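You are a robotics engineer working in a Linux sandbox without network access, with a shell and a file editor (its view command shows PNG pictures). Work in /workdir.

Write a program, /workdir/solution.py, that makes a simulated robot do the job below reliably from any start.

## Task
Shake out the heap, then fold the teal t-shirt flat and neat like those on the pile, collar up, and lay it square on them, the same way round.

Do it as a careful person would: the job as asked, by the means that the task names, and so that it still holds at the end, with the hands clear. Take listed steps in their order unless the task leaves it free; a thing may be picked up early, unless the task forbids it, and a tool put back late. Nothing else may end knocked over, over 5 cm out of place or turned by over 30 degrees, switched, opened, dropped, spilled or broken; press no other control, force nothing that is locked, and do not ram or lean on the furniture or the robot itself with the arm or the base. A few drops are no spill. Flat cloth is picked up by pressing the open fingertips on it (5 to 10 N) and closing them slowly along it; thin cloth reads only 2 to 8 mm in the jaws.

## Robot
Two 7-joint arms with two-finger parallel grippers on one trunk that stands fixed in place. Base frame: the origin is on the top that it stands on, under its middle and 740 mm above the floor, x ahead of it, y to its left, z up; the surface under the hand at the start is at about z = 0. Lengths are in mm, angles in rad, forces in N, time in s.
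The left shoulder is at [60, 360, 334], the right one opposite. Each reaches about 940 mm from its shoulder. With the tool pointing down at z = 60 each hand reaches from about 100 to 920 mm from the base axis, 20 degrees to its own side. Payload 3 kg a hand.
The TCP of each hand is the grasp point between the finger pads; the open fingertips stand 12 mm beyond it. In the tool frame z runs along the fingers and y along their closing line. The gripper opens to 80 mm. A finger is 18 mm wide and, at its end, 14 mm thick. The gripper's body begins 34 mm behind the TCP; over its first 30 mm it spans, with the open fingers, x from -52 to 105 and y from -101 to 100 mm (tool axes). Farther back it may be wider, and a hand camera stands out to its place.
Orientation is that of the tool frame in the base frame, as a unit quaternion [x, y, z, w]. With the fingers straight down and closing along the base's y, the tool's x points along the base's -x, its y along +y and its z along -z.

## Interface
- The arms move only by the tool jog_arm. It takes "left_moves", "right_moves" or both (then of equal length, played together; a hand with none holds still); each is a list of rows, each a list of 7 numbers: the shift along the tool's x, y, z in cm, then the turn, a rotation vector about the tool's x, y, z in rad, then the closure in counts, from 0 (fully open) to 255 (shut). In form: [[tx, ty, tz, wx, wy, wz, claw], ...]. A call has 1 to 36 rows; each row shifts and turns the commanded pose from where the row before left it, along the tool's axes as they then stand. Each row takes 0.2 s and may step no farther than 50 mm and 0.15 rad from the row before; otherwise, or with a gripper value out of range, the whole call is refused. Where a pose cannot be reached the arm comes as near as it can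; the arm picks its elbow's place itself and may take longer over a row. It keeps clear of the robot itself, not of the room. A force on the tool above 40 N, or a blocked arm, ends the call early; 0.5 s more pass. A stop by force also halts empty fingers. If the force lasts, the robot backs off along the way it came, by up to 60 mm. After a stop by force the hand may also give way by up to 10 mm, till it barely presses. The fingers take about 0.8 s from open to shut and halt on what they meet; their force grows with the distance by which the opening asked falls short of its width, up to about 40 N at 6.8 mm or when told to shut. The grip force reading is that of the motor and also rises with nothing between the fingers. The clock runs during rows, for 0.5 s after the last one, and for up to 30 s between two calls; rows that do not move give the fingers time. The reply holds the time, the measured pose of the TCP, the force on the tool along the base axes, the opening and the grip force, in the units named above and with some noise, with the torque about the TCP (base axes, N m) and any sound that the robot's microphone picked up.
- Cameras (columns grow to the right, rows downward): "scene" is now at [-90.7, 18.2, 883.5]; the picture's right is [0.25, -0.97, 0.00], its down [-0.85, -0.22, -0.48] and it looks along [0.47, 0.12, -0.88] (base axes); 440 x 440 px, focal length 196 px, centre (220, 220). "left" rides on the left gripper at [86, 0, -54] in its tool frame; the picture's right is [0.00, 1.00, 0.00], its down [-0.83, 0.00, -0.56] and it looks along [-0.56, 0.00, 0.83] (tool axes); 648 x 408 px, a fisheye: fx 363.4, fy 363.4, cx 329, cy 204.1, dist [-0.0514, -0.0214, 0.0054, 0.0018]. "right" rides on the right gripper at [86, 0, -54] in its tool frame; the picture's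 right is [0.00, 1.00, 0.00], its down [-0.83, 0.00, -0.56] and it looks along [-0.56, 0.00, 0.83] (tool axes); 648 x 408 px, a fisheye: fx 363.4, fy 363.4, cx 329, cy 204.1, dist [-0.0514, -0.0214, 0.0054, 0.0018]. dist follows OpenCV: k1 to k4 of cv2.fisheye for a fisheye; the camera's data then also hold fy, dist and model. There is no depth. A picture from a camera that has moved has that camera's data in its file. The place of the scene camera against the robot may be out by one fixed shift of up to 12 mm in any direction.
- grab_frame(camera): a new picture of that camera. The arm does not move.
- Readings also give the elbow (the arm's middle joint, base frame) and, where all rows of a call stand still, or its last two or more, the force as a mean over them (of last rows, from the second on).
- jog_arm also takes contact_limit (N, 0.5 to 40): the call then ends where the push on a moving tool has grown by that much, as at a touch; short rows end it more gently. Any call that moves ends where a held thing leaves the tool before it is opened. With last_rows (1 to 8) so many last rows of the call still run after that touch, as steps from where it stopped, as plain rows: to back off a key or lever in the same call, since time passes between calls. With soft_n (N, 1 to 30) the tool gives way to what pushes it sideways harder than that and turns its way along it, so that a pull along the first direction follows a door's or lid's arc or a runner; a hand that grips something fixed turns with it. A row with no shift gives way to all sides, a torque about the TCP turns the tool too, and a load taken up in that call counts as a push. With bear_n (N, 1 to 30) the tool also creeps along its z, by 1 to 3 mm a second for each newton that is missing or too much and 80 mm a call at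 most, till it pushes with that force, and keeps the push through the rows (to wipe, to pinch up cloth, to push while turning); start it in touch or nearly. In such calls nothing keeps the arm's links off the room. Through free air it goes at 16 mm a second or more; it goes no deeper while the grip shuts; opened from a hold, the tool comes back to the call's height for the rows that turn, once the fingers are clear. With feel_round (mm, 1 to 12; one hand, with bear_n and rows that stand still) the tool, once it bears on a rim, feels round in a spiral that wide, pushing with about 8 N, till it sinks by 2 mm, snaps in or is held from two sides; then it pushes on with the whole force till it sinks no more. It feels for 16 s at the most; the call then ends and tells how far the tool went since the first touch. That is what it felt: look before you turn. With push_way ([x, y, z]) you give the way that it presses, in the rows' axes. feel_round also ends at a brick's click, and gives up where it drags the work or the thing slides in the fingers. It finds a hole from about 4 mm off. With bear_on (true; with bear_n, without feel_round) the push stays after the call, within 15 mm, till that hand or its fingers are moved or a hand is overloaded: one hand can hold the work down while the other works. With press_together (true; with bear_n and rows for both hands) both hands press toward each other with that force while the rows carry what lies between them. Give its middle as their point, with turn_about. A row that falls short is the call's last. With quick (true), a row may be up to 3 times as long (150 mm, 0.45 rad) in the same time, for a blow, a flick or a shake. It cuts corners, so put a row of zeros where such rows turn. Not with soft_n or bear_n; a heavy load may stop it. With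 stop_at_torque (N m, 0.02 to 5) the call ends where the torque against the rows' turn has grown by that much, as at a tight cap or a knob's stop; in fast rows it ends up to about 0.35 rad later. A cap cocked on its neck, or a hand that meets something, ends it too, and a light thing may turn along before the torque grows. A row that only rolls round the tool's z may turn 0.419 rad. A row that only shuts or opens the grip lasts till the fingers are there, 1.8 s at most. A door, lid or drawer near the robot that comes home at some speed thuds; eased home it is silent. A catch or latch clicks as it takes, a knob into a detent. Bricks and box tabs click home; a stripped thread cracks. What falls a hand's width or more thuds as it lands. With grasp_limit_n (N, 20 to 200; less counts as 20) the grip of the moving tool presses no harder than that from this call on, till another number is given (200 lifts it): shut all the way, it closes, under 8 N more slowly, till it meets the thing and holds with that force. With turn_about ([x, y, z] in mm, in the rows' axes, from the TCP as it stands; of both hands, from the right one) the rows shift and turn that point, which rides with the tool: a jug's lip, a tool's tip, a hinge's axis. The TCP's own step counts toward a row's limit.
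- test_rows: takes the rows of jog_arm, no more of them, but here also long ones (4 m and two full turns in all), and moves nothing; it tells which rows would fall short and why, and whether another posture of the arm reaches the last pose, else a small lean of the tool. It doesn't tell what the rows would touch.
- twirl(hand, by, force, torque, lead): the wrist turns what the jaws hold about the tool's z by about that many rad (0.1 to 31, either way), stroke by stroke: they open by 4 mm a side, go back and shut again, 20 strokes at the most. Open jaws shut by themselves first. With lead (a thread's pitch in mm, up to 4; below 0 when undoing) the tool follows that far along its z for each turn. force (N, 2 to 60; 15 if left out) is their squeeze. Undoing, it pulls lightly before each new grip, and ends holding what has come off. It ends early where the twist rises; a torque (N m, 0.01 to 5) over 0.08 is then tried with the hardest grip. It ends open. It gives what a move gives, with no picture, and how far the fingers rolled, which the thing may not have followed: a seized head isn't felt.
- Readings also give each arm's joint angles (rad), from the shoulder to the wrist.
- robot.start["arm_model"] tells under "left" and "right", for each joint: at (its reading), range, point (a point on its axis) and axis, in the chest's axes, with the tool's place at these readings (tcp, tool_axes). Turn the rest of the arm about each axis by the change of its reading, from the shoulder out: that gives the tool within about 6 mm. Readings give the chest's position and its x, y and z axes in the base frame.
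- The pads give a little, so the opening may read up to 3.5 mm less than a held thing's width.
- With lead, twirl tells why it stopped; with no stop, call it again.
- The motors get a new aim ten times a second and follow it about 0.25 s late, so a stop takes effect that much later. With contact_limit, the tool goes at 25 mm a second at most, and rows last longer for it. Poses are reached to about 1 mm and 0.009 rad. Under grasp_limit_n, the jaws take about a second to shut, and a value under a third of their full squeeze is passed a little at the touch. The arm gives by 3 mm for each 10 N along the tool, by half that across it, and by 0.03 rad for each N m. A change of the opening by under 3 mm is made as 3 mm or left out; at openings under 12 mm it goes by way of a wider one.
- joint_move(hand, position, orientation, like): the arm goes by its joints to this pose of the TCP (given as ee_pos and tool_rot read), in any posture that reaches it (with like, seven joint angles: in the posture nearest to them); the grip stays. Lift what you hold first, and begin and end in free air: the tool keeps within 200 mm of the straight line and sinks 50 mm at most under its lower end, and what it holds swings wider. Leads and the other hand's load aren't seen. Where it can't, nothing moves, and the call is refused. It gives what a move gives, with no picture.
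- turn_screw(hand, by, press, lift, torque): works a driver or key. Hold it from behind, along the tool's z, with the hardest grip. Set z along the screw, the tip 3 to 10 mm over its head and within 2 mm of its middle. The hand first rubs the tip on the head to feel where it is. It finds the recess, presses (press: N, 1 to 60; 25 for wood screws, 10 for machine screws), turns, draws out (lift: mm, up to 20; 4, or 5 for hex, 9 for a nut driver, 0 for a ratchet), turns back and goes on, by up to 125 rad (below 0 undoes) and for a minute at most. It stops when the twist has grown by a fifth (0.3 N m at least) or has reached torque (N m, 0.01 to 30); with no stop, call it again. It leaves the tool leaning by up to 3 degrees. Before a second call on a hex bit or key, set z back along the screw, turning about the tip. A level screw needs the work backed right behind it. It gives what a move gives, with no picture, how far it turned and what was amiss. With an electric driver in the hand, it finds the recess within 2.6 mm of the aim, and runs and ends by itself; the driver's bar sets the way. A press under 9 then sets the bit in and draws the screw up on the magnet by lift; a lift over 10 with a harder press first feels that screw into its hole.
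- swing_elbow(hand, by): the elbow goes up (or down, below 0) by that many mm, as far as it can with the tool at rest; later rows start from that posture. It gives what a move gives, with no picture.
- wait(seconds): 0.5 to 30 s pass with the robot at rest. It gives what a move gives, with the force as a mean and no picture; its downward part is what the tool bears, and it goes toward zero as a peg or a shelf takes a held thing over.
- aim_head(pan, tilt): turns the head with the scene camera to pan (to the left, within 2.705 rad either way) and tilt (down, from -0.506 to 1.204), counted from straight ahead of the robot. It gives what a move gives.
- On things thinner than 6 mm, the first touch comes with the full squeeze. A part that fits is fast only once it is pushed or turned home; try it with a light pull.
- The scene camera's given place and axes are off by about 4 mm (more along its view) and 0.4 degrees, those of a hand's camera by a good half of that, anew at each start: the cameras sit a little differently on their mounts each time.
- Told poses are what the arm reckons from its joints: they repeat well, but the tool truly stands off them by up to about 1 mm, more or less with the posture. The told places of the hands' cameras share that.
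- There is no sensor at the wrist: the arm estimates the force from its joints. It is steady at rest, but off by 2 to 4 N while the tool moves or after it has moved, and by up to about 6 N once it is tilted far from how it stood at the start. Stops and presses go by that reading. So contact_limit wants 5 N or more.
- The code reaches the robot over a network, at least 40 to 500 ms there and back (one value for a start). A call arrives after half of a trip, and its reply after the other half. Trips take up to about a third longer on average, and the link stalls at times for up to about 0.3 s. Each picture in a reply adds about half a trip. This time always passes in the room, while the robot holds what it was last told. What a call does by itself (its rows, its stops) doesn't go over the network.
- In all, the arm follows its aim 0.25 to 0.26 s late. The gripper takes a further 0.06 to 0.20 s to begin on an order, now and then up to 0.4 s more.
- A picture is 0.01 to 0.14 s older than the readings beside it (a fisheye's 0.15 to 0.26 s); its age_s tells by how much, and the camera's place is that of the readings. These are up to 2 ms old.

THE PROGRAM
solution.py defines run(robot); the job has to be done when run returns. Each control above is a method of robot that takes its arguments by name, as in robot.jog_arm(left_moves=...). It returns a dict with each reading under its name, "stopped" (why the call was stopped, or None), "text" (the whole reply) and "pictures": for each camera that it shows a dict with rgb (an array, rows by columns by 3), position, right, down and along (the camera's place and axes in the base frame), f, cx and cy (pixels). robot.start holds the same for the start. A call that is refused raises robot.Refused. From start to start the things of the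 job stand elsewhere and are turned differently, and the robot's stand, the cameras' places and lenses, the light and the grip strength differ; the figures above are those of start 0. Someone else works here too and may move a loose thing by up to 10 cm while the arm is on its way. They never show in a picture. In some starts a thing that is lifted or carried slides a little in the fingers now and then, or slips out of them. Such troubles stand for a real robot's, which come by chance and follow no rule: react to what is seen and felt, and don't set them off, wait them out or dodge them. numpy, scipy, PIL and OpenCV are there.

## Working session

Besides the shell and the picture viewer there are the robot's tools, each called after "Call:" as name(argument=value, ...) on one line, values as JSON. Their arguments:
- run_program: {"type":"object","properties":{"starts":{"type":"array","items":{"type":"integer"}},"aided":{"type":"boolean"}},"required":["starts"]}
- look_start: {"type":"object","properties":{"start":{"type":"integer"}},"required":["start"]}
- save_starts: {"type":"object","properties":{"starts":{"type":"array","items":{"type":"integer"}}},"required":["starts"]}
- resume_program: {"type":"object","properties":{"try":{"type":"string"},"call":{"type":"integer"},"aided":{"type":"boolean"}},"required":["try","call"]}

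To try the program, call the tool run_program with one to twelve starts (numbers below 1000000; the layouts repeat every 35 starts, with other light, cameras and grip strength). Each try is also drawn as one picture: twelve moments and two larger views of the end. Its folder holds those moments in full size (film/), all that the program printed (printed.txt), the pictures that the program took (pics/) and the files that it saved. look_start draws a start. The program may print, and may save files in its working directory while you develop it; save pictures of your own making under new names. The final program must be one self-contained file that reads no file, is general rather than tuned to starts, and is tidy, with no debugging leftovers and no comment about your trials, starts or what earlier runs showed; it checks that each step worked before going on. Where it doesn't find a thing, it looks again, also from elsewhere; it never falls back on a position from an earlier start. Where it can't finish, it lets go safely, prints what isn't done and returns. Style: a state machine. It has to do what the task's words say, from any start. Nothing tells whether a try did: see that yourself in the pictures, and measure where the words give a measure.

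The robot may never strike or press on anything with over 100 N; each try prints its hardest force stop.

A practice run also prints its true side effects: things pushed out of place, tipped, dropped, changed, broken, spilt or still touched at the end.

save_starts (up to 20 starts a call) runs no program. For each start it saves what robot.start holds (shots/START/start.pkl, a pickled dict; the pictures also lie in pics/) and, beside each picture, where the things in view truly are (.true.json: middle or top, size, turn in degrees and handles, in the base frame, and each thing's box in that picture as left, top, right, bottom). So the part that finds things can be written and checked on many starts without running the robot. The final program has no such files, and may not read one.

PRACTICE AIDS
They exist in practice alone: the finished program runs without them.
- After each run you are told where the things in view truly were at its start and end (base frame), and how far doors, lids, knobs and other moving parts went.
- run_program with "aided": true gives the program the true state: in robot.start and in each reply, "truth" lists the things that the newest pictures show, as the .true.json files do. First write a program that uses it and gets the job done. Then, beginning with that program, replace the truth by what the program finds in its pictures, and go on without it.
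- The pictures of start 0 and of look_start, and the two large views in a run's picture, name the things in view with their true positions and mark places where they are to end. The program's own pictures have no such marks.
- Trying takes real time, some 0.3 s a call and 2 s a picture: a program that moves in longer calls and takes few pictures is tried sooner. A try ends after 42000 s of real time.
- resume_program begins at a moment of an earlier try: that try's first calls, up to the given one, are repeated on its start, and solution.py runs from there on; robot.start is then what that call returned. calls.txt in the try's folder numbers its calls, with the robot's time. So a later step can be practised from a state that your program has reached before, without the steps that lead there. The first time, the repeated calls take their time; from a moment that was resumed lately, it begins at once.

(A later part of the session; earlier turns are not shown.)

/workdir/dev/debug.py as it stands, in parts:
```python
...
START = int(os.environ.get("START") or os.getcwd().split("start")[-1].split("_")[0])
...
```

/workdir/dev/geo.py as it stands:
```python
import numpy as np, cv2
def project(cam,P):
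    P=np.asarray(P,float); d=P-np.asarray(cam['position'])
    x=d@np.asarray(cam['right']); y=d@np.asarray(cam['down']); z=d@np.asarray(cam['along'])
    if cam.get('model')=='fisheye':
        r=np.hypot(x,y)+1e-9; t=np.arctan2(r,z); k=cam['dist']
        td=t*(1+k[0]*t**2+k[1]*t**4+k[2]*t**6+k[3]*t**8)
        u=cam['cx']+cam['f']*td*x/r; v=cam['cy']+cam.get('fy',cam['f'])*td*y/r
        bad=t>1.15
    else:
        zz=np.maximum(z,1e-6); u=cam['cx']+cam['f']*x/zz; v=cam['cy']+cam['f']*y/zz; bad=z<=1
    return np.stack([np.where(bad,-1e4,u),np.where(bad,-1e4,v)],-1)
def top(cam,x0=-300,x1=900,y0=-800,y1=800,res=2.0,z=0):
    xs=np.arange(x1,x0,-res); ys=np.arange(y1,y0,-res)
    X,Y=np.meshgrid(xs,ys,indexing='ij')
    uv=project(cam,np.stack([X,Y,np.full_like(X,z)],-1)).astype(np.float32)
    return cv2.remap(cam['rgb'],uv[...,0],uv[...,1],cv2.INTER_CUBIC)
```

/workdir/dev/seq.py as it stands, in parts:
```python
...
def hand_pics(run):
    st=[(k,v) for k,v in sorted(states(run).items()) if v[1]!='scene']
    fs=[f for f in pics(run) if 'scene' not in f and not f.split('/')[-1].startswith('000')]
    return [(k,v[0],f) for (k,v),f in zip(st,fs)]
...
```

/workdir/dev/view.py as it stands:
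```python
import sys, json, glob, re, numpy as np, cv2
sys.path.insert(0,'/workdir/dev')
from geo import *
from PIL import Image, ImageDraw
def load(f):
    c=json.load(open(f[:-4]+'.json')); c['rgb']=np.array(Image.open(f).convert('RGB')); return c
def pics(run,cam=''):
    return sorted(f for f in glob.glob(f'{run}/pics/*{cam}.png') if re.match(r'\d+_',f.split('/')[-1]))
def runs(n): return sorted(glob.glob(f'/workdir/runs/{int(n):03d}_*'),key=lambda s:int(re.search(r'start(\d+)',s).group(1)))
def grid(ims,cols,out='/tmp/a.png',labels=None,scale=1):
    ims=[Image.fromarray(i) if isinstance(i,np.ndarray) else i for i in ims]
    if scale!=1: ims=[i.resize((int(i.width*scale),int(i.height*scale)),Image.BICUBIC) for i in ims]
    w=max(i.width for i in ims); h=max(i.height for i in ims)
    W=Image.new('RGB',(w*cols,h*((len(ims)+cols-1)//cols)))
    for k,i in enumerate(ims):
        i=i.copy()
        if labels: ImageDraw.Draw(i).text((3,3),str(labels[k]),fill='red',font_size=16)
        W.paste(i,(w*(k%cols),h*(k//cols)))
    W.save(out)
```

```bash
cd /workdir && cat dev/final.py | head -40; cat dev/seq.py | head -60; for s in 0 3 4 5 9 12 1 26; do echo == $s; grep -E "sides|packet \[|onpile|truepile" runs/018_start$s/log.txt | grep -v STATE | tail -7; done
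```

```text
"""final.py RUN: true corners of the shirt in the (measured) pile frame at check_pile"""
import sys; sys.path.insert(0,'/workdir/dev')
from view import runs
import re,ast,numpy as np
np.set_printoptions(precision=0,suppress=True,linewidth=200)
for run in runs(sys.argv[1]):
    L=open(run+'/log.txt').read().split('\n'); st=''; last=None
    for i,l in enumerate(L):
        if l.startswith('STATE'): st=l.split()[1]
        if st=='check_pile' and "'corners'" in l:
            d=ast.literal_eval(l[l.index("{'corners'"):]); p=next(x for x in L[i:] if x.startswith('   pile ['))
            P=np.array(p[9:p.index(']')].split(),float)
            R=np.array([[np.cos(P[2]),np.sin(P[2])],[-np.sin(P[2]),np.cos(P[2])]])
            f=lambda q:((np.array(q)[:,:2]-P[:2])@R.T).round().astype(int).tolist()
            print(run.split('start')[1],'corners',f(d['corners']),'top',d['top_z'],'hem,cuffs',f(d['own_corners']),L[i+1].strip())
"""seq.py RUN START... : top views of each hand picture of a try, with the state it was taken in"""
import sys; sys.path.insert(0,'/workdir/dev')
from view import *
def states(run):
    out={}; st=''
    for l in open(run+'/log.txt'):
        if l.startswith('STATE'): st=l.split()[1]
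        m=re.match(r"\s+(\d+) grab_frame \{'camera': '(\w+)'",l)
        if m: out[int(m.group(1))]=(st,m.group(2))
    return out
def hand_pics(run):
    st=[(k,v) for k,v in sorted(states(run).items()) if v[1]!='scene']
    fs=[f for f in pics(run) if 'scene' not in f and not f.split('/')[-1].startswith('000')]
    return [(k,v[0],f) for (k,v),f in zip(st,fs)]
if __name__=='__main__':
    ims=[];lab=[]
    for s in sys.argv[2:]:
        run=f'/workdir/runs/{int(sys.argv[1]):03d}_start{s}'
        hp=hand_pics(run)
        for i,(k,st,f) in enumerate(hp):
            if st=='survey' or (i+1<len(hp) and hp[i+1][0]==k+2 and hp[i+1][1]==st and st!='check') or k<9: continue
            c=load(f); p=c['position']; ims.append(top(c,p[0]-300,p[0]+300,p[1]-300,p[1]+300,res=2.4)); lab.append(f'{s} {k} {st}')
    grid(ims,6,labels=lab)
== 0
   truepile [520.0, 489.0] 100.0
   packet [224. 183.]
   truepile [577.0, 201.0] 101.0
   truepile [577.0, 201.0] 101.0
   packet [226. 184.]
   truepile [577.0, 201.0] 101.0
   onpile [-100.  -89.] [116. 105.] print [  9. -11.]
== 3
   truepile [458.0, 379.0] 83.0
   sides [1, -1] [[88, 88, 92, 89, 88], [87, 91, 95, 98, 103]] collar [[434, 39], [421, -39]]
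   truepile [458.0, 379.0] 83.0
   truepile [458.0, 379.0] 83.0
   packet [217. 198.]
   truepile [458.0, 379.0] 83.0
   onpile [ -99. -101.] [124. 114.] print [  3. -10.]
== 4
   truepile [512.0, 204.0] 110.0
   sides [1] [[74, 78, 76, 76, 75], [158, 161, 165, 235, 197]] collar [[434, 45], [424, -45]]
   sides [1, -1] [[83, 87, 87, 87, 87], [84, 90, 92, 94, 95]] collar [[434, 56], [419, -31]]
   truepile [512.0, 204.0] 110.0
   packet [220. 196.]
   truepile [512.0, 204.0] 110.0
   onpile [-107. -104.] [117. 115.] print [-0. 12.]
== 5
   truepile [435.0, 383.0] 103.0
   truepile [435.0, 383.0] 103.0
   packet [218. 197.]
   truepile [467.0, 243.0] 104.0
   packet [217. 196.]
   truepile [467.0, 243.0] 104.0
   onpile [-112. -104.] [117. 110.] print [-5.  7.]
== 9
   truepile [448.0, 287.0] 80.0
   sides [1, -1] [[82, 90, 91, 93, 94], [81, 85, 89, 93, 95]] collar [[440, 46], [435, -45]]
   truepile [448.0, 287.0] 80.0
   truepile [448.0, 287.0] 80.0
   packet [218. 192.]
   truepile [448.0, 287.0] 80.0
   onpile [-100. -100.] [122. 106.] print [9. 9.]
== 12
   truepile [418.0, 462.0] 113.0
   packet [218. 198.]
   truepile [536.0, 206.0] 115.0
   truepile [536.0, 206.0] 115.0
   packet [218. 198.]
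   truepile [536.0, 206.0] 115.0
   onpile [-109. -105.] [121. 101.] print [-5. -8.]
== 1
   truepile [680.0, 204.0] 44.0
   sides [1] [[81, 87, 85, 83, 84], [159, 161, 167, 229, 204]] collar [[442, 47], [442, -48]]
   sides [1, -1] [[83, 92, 90, 87, 87], [94, 98, 101, 103, 106]] collar [[439, 49], [437, -49]]
   truepile [679.0, 204.0] 44.0
   packet [218. 208.]
   truepile [679.0, 204.0] 44.0
   onpile [-107. -106.] [117. 103.] print [-4.  6.]
== 26
   sides [1] [[74, 80, 80, 82, 92], [162, 160, 165, 232, 192]] collar [[435, 45], [430, -45]]
   sides [1, -1] [[83, 90, 90, 89, 96], [84, 86, 91, 93, 98]] collar [[430, 47], [426, -47]]
   sides [1, -1] [[84, 91, 89, 87, 95], [83, 86, 92, 94, 98]] collar [[431, 48], [424, -48]]
   truepile [684.0, 229.0] 46.0
   packet [220. 198.]
   truepile [684.0, 229.0] 46.0
   onpile [-107.  -95.] [125.  96.] print [ 3. -6.]
```

View /workdir/runs/018_start0/film.png

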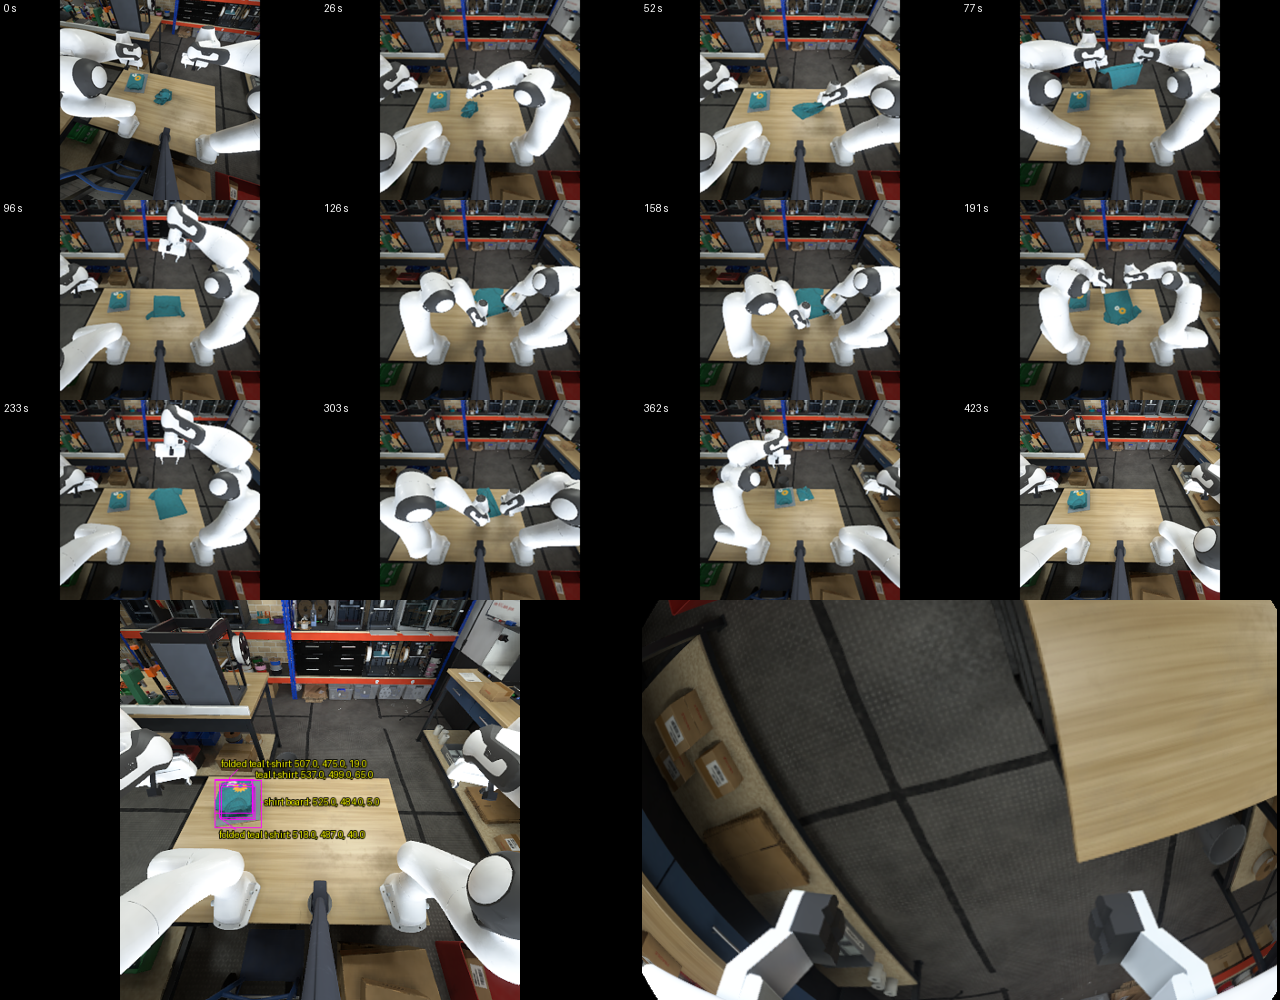

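```bash
cd /workdir && python3 dev/final.py 18; cat dev/view.py; cat > dev/ends.py <<'EOF'
"""ends.py RUN: packet and pile close-ups of each try"""
import sys; sys.path.insert(0,'/workdir/dev')
from view import *
from seq import hand_pics
ims=[];lab=[]
for run in runs(sys.argv[1]):
    hp=hand_pics(run)
    pk=[x for x in hp if x[1]=='check_packet']; pl=[x for x in hp if x[1]=='check_pile']
    if not pl: continue
    for (k,st,f),h in ((pk[-1],15),(pl[-1],70)):
        c=load(f); rgb=c['rgb']; ims.append(cv2.resize(rgb[60:340,190:470],(320,320),interpolation=cv2.INTER_CUBIC)); lab.append(f"{run.split('start')[1]} {k} {st}")
grid(ims,4,labels=lab)
EOF
python3 dev/ends.py 18
```

```text
0 corners [[110, -83], [116, 82], [-66, 99], [-80, -88]] top 90.0 hem,cuffs [[-94, -49], [-73, 57], [-3, 8], [8, 39]] truepile [577.0, 201.0] 101.0
1 corners [[106, -87], [115, 91], [-88, 92], [-81, -102]] top 87.0 hem,cuffs [[-86, -72], [-52, 82], [-34, 15], [-24, 18]] truepile [679.0, 204.0] 44.0
3 corners [[119, 91], [-80, 81], [-78, -89], [110, -91]] top 89.0 hem,cuffs [[-78, -29], [-41, 118], [-19, 11], [5, 7]] truepile [458.0, 379.0] 83.0
4 corners [[108, -81], [115, 89], [-85, 111], [-69, -105]] top 84.0 hem,cuffs [[-77, -61], [-57, 82], [-29, 53], [-17, 18]] truepile [512.0, 204.0] 110.0
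5 corners [[103, -92], [112, 90], [-91, 102], [-82, -101]] top 84.0 hem,cuffs [[-80, -74], [-62, 102], [-31, -22], [-16, 23]] truepile [467.0, 243.0] 104.0
9 corners [[114, 88], [-80, 93], [-75, -82], [112, -84]] top 86.0 hem,cuffs [[-43, -60], [-72, 43], [-30, -7], [2, 5]] truepile [448.0, 287.0] 80.0
12 corners [[111, -83], [116, 89], [-81, 102], [-90, -97]] top 87.0 hem,cuffs [[-57, -50], [-44, 28], [-33, -22], [-16, 2]] truepile [536.0, 206.0] 115.0
26 corners [[112, -83], [113, 93], [-81, 85], [-83, -87]] top 95.0 hem,cuffs [[-68, -22], [-38, 89], [-21, 8], [-25, 28]] truepile [684.0, 229.0] 46.0
import sys, json, glob, re, numpy as np, cv2
sys.path.insert(0,'/workdir/dev')
from geo import *
from PIL import Image, ImageDraw
def load(f):
    c=json.load(open(f[:-4]+'.json')); c['rgb']=np.array(Image.open(f).convert('RGB')); return c
def pics(run,cam=''):
    return sorted(f for f in glob.glob(f'{run}/pics/*{cam}.png') if re.match(r'\d+_',f.split('/')[-1]))
def runs(n): return sorted(glob.glob(f'/workdir/runs/{int(n):03d}_*'),key=lambda s:int(re.search(r'start(\d+)',s).group(1)))
def grid(ims,cols,out='/tmp/a.png',labels=None,scale=1):
    ims=[Image.fromarray(i) if isinstance(i,np.ndarray) else i for i in ims]
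    if scale!=1: ims=[i.resize((int(i.width*scale),int(i.height*scale)),Image.BICUBIC) for i in ims]
    w=max(i.width for i in ims); h=max(i.height for i in ims)
    W=Image.new('RGB',(w*cols,h*((len(ims)+cols-1)//cols)))
    for k,i in enumerate(ims):
        i=i.copy()
        if labels: ImageDraw.Draw(i).text((3,3),str(labels[k]),fill='red',font_size=16)
        W.paste(i,(w*(k%cols),h*(k//cols)))
    W.save(out)
```

View /tmp/a.png

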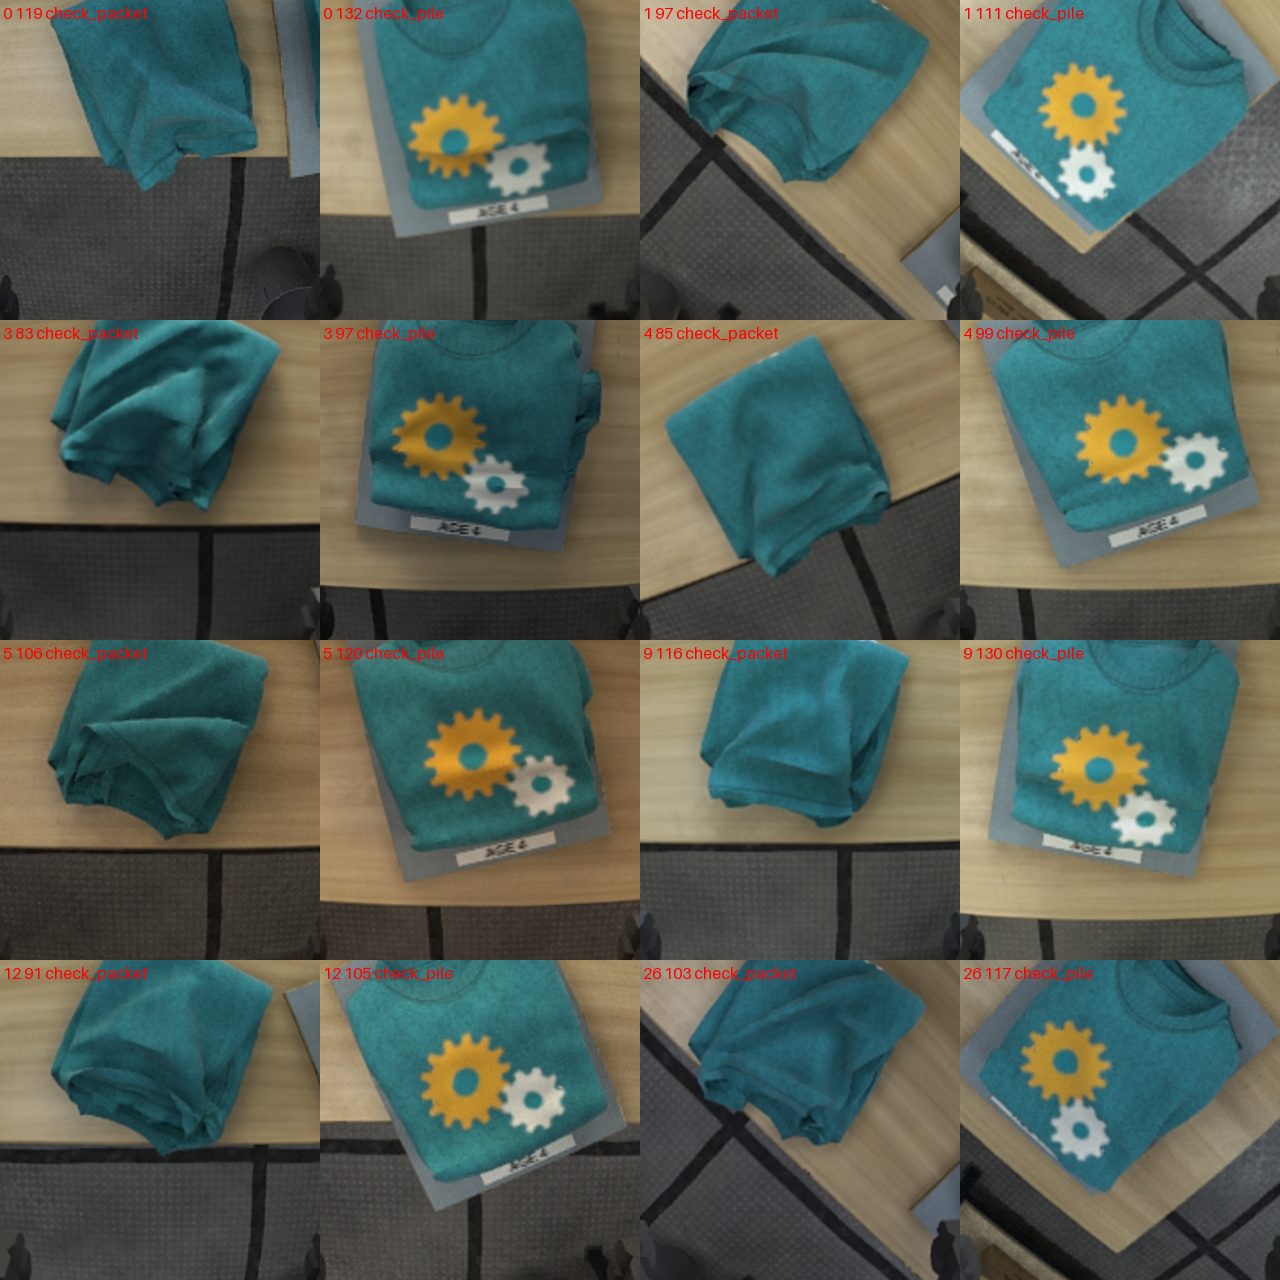

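```bash
cd /workdir && cat > dev/halves.py <<'EOF'
"""halves.py RUN: top views in the shirt's frame: after both side folds, after half fold, on the pile"""
import sys; sys.path.insert(0,'/workdir/dev')
from view import *
from seq import hand_pics
import pickle
src=open('/workdir/solution.py').read().split('# ================= development only')[0]
G={}; exec(src,G)
def local(c,frame,a0,a1,w,h,res=1.0):
    A,B=np.meshgrid(np.arange(a1,a0,-res),np.arange(w,-w,-res),indexing='ij')
    P=G['to_world'](frame,A,B); px=G['project'](c,np.insert(P,2,h,-1)).astype(np.float32)
    return cv2.remap(c['rgb'],px,None,cv2.INTER_CUBIC)
def job(run,k):
    fs=sorted(glob.glob(run+'/job_*.pkl')); f=[f for f in fs if int(f[-7:-4])>=k][0]
    return pickle.load(open(f,'rb'))
if __name__=='__main__':
  ims=[];lab=[]
  for run in runs(sys.argv[1]):
    s=run.split('start')[1]
    if sys.argv[2:] and s not in sys.argv[2:]: continue
    hp=hand_pics(run)
    sd=[x for x in hp if x[1]=='check_sides']; pk=[x for x in hp if x[1]=='check_packet']; pl=[x for x in hp if x[1]=='check_pile']
    if not pl: continue
    k,_,f=sd[-1]; fr=job(run,k)['frame']
    ims.append(local(load(f),fr,-20,460,150,12,1.4)); lab.append(f'{s} {k}')
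    k,_,f=pk[1]; ims.append(local(load(f),fr,160,460,150,20,1.4)); lab.append(f'{s} {k}')
    k,_,f=pl[-1]; ims.append(local(load(f),job(run,k-3)['pile']+(0,0,np.pi),-150,150,150,70,1.4)); lab.append(f'{s} {k}')
  grid(ims,6,labels=lab)
EOF
python3 dev/halves.py 18
```

```text
(no output)
```

View /tmp/a.png

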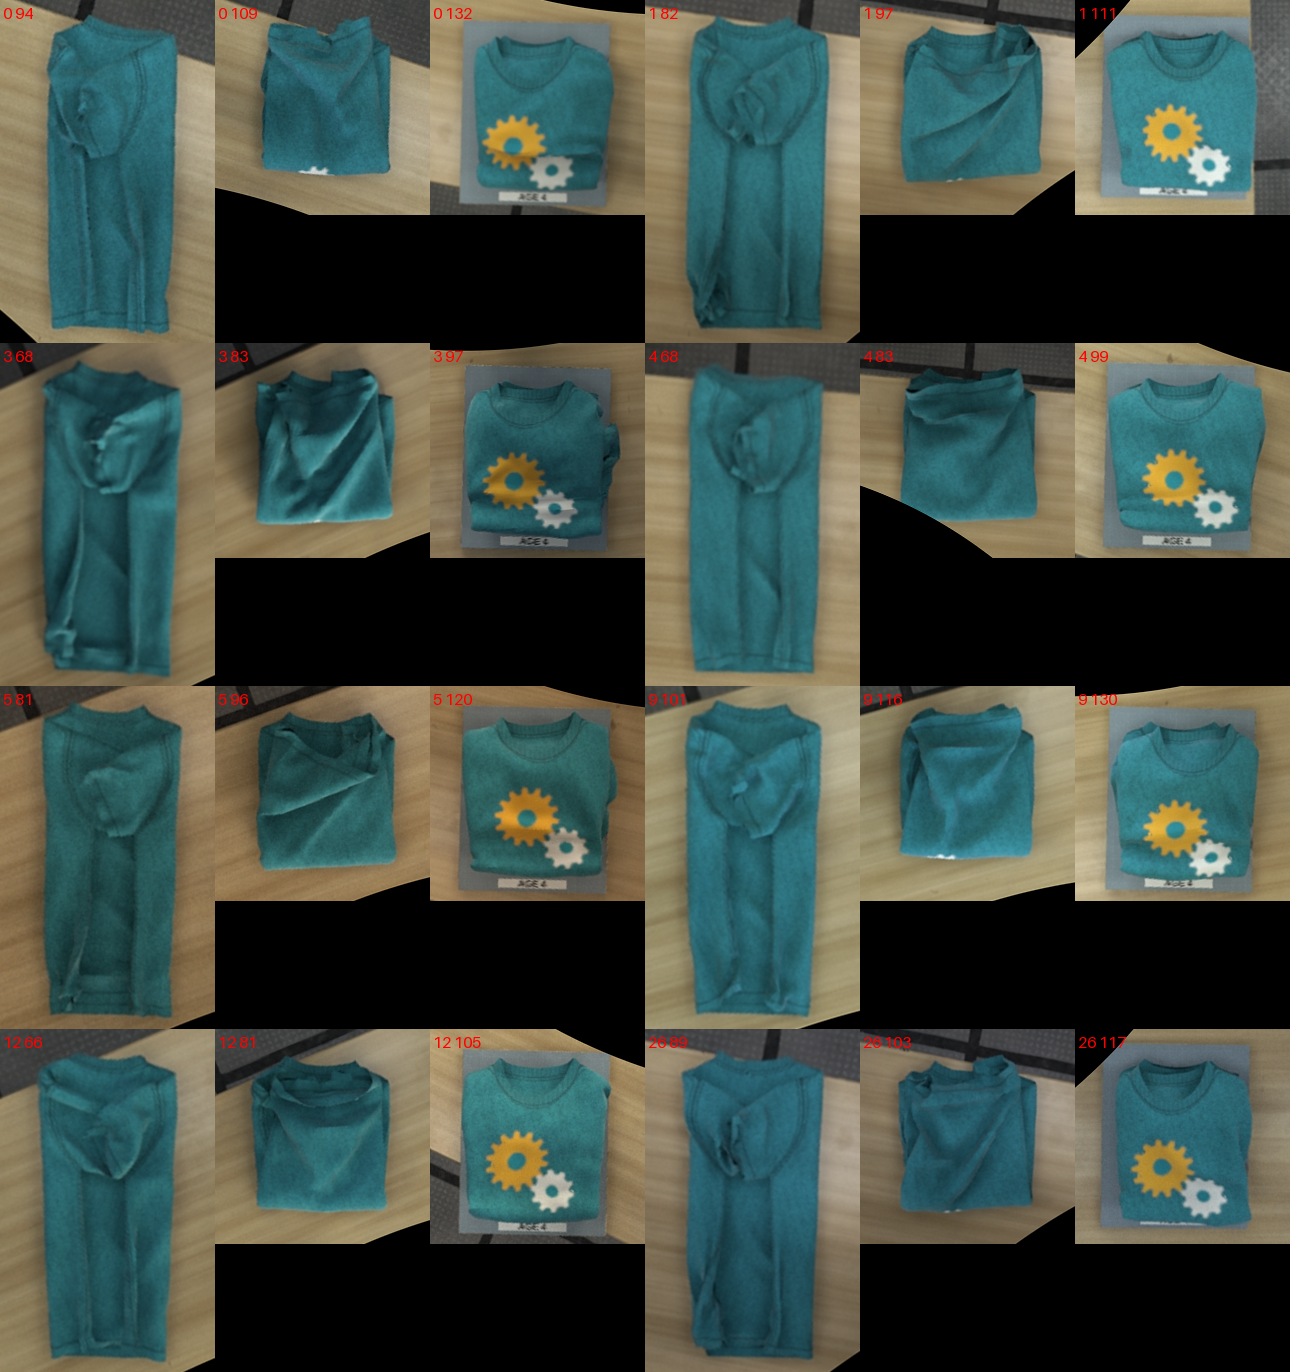

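```bash
cd /workdir && python3 dev/seq.py 18 10 21 30 0 7; for s in 10 21 30; do echo == $s; grep -E "STATE (assess|turn)|hold|chose|TROUBLE|search" runs/018_start$s/log.txt | cut -c1-170 | tail -22; done
```

```text
== 10
   search [413.58 108.26  -1.57] 37.2 cpu 0.9
   hold [38.34] {'right': array([413.58, 108.26, 610.  ,   3.14,   0.24,   0.32])}
   hold [37.91] {'left': array([395.54,  50.24,  18.  ,   0.16,   0.  ,   0.  ]), 'right': array([ 414.8, -291.6,  129.9,    0. ,    0. ,    0. ])}
   search [ 486.21 -207.24    1.66] 13.3 cpu 0.9
   hold [36.93] {'left': array([555.19, -20.28, 323.  ,  -0.53,   0.  ,   0.  ]), 'right': array([ 330.33, -323.22,  323.  ,    2.45,    0.  ,    0.  ])}
STATE assess call 29 t 75.8 real 938
STATE turn_over call 31 t 80.3 real 942
   chose [268.39  -1.24  -0.35] 8.1 {'left': array([ 568.82, -157.43,   16.  ,   -0.18,    0.  ,    0.  ]), 'right': array([ 276.38, -132.38,   16.  ,   -0.18,    0.2 ,  
STATE assess call 39 t 111.8 real 1154
STATE turn_over call 45 t 120.7 real 1161
   search [ 540.26 -166.5     2.79] 20.0 cpu 6.1
   hold [25.25] {'left': array([332.29, 127.73,  16.  ,  -1.91,   0.2 ,   0.  ]), 'right': array([ 233.54, -131.84,   16.  ,    1.23,    0.2 ,    0.  ])}
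STATE assess call 55 t 157.0 real 1381
STATE turn_over call 57 t 161.0 real 1385
   chose [285.04  -1.6   -0.35] 6.6 {'left': array([584.34, -34.36,  16.  ,   1.19,   0.  ,   0.  ]), 'right': array([ 490.66, -306.33,   16.  ,    1.19,    0.2 ,    0.  
STATE assess call 65 t 190.0 real 1562
STATE turn_over call 68 t 195.9 real 1567
   search [ 561.98 -173.84    2.79] 20.6 cpu 6.1
   hold [25.01] {'left': array([341.43, 132.  ,  16.  ,  -1.89,   0.2 ,   0.  ]), 'right': array([ 244.2 , -131.41,   16.  ,    1.25,    0.2 ,    0.  ])}
STATE assess call 79 t 238.9 real 1816
STATE turn_over call 81 t 242.8 real 1825
   chose [285.04  -1.6   -0.35] 6.6 {'left': array([620.21, -40.64,  16.  ,   1.18,   0.  ,   0.  ]), 'right': array([ 524.94, -312.78,   16.  ,    1.18,    0.2 ,    0.  
== 21
   hold [38.43] {'right': array([289.1 , -88.29,  16.  ,   2.94,   0.  ,   0.  ])}
   chose [210.29  69.58  -0.75] -28.9 {'right': array([289.8 , -87.7 , 520.  ,   2.94,   0.  ,   0.  ])}
   search [271.96 142.39  -0.59] 12.0 cpu 9.0
   search [420.   140.    -1.57] 37.8 cpu 0.9
   hold [38.71] {'right': array([420.  , 140.  , 610.  ,   0.  ,  -0.3 ,  -0.42])}
   hold [37.94] {'left': array([407.97,  95.42,  18.  ,   0.13,   0.  ,   0.  ]), 'right': array([ 420.6, -258.8,  130.3,    0. ,    0. ,    0. ])}
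   search [572.02  -1.42   2.7 ] 28.8 cpu 0.8
   hold [34.75] {'left': array([530.29, 137.53, 323.  ,  -0.08,   0.2 ,   0.  ]), 'right': array([ 462.31, -239.67,  323.  ,   -0.21,    0.  ,    0.  ])}
STATE assess call 39 t 125.1 real 1252
STATE turn_over call 43 t 131.4 real 1258
   chose [271.96 142.39  -0.59] 12.0 {'left': array([554.64,  98.03,  16.  ,   0.93,   0.4 ,   0.  ]), 'right': array([ 403.28, -145.45,   16.  ,    0.93,    0.4 ,    0. 
STATE assess call 51 t 160.1 real 1476
STATE turn_over call 55 t 167.0 real 1482
   search [582.33 -57.18   2.5 ] 9.4 cpu 6.6
   hold [14.71] {'left': array([347.33, 253.58,  16.  ,  -2.11,   0.  ,   0.  ]), 'right': array([197.67,  15.63,  16.  ,   1.03,   0.2 ,   0.  ])}
STATE assess call 64 t 202.9 real 1700
STATE turn_over call 67 t 210.3 real 1707
   chose [271.96 142.39  -0.59] 12.0 {'left': array([668.23,  66.12,  16.  ,   0.92,   0.4 ,   0.  ]), 'right': array([ 501.12, -169.55,   16.  ,    0.92,    0.4 ,    0. 
STATE assess call 75 t 242.7 real 1918
STATE turn_over call 79 t 248.3 real 1924
   search [613.22 -18.54   2.55] 15.8 cpu 6.4
   hold [21.88] {'left': array([349.97, 257.42,  16.  ,   1.08,   0.2 ,   0.  ]), 'right': array([207.2 ,  18.1 ,  16.  ,   1.08,   0.2 ,   0.  ])}
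== 30
   search [212.57  49.77  -0.34] -19.6 cpu 8.8
   search [211.98  54.71  -0.34] -22.5 cpu 8.0
   hold [39.43] {'right': array([413.12,  38.44,  16.  ,   0.78,   0.  ,   0.  ])}
   search [420.   140.    -1.57] 38.0 cpu 0.9
   hold [38.34] {'right': array([420.  , 140.  , 610.  ,   3.14,   0.3 ,   0.42])}
   hold [37.87] {'left': array([394.11,  74.39,  18.  ,   0.15,   0.  ,   0.  ]), 'right': array([ 419.6, -260.2,  129.5,    0. ,    0. ,    0. ])}
   search [551.91  13.9    2.77] 24.4 cpu 0.8
   hold [28.87] {'left': array([507.55, 135.61, 323.  ,  -0.05,   0.4 ,   0.  ]), 'right': array([ 459.8 , -234.52,  323.  ,    2.94,    0.  ,    0.  ])}
STATE assess call 30 t 85.9 real 961
STATE turn_over call 35 t 95.8 real 971
   chose [202.23  37.92  -0.3 ] -22.3 {'left': array([513.81, 101.5 ,  16.  ,  -2.04,   0.2 ,   0.  ]), 'right': array([ 398.5 , -161.55,   16.  ,    1.1 ,    0.2 ,    0.
STATE assess call 45 t 137.8 real 1263
STATE turn_over call 50 t 146.8 real 1270
   search [ 574.04 -131.52    2.81] 16.9 cpu 6.0
   hold [20.23] {'left': array([273.23, 158.03,  16.  ,  -1.89,   0.2 ,   0.  ]), 'right': array([ 186.06, -105.4 ,   16.  ,    1.25,    0.2 ,    0.  ])}
STATE assess call 59 t 176.9 real 1429
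STATE turn_over call 61 t 180.9 real 1433
   chose [203.74  50.08  -0.29] -23.0 {'left': array([620.66,  -9.27,  16.  ,  -2.  ,   0.2 ,   0.  ]), 'right': array([ 508.36, -279.84,   16.  ,    1.14,    0.2 ,    0.
STATE assess call 69 t 216.7 real 1678
STATE turn_over call 73 t 222.6 real 1685
   search [ 572.07 -134.74    2.8 ] 17.5 cpu 6.0
   hold [20.91] {'left': array([283.29, 166.03,  16.  ,  -1.89,   0.2 ,   0.  ]), 'right': array([ 186.01, -103.36,   16.  ,    1.25,    0.2 ,    0.  ])}
```

View /tmp/a.png

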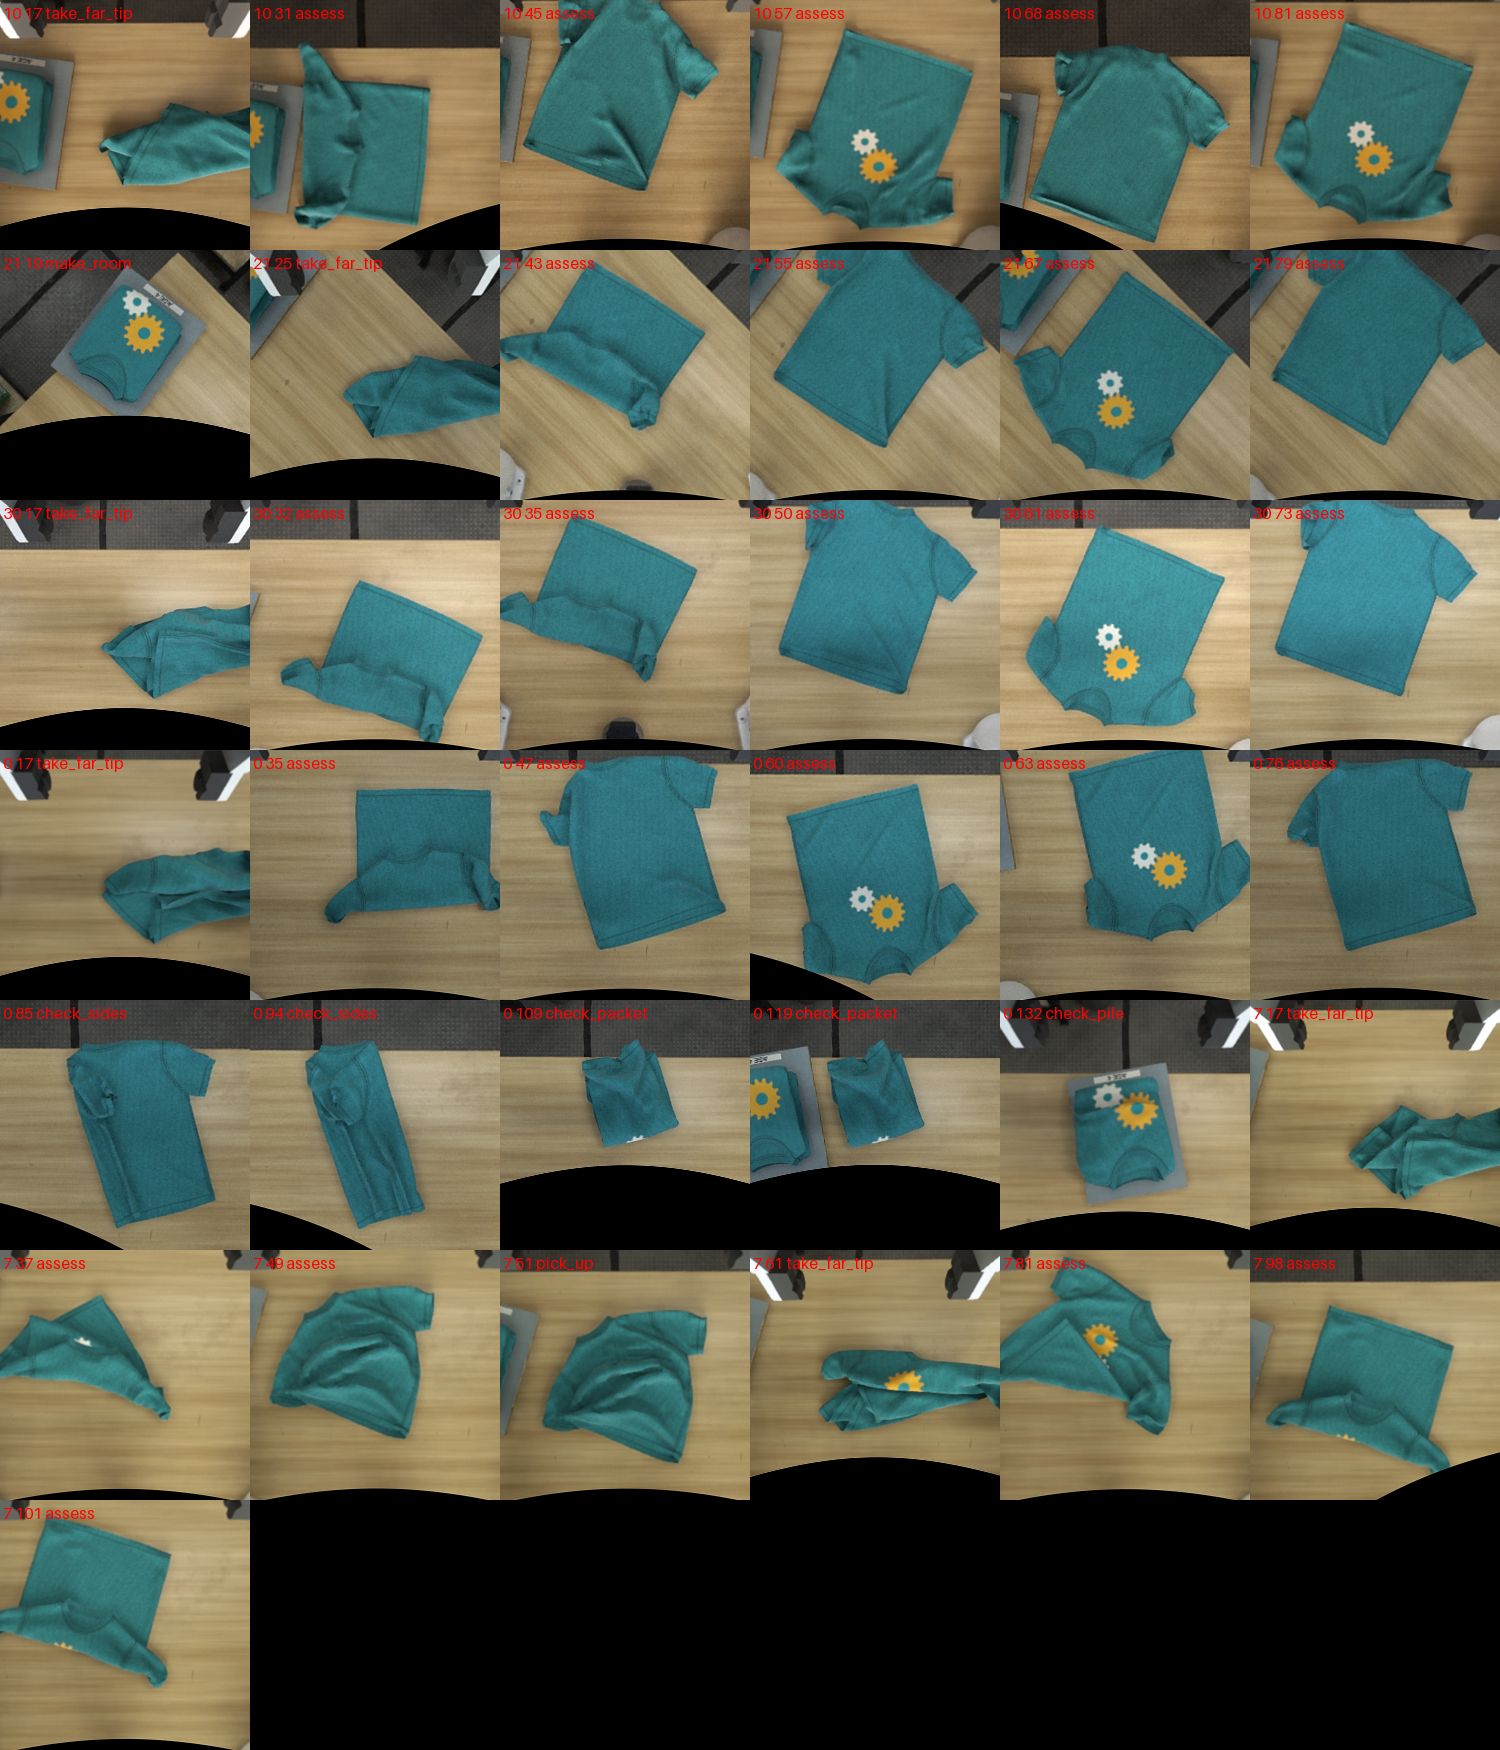

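```bash
cd /workdir && cat > dev/sleeves.py <<'EOF'
"""sleeves.py RUN START...: upper half of the shirt at each assess"""
import sys; sys.path.insert(0,'/workdir/dev')
from halves import *
ims=[];lab=[]
for s in sys.argv[2:]:
    run=f'/workdir/runs/{int(sys.argv[1]):03d}_start{s}'
    hp=hand_pics(run)
    for i,(k,st,f) in enumerate(hp):
        if st!='assess' or (i+1<len(hp) and hp[i+1][1]=='assess' and hp[i+1][0]-k<7): continue
        j=job(run,k)
        if j['frame'] is None or not j['counts']['turnovers']: continue
        ims.append(local(load(f),j['frame'],200,460,260,5,1.05)); lab.append(f'{s} {k}')
grid(ims,3,labels=lab)
EOF
python3 dev/sleeves.py 18 10 21 30 0 3 4 5 9 12 1 26
```

```text
(no output)
```

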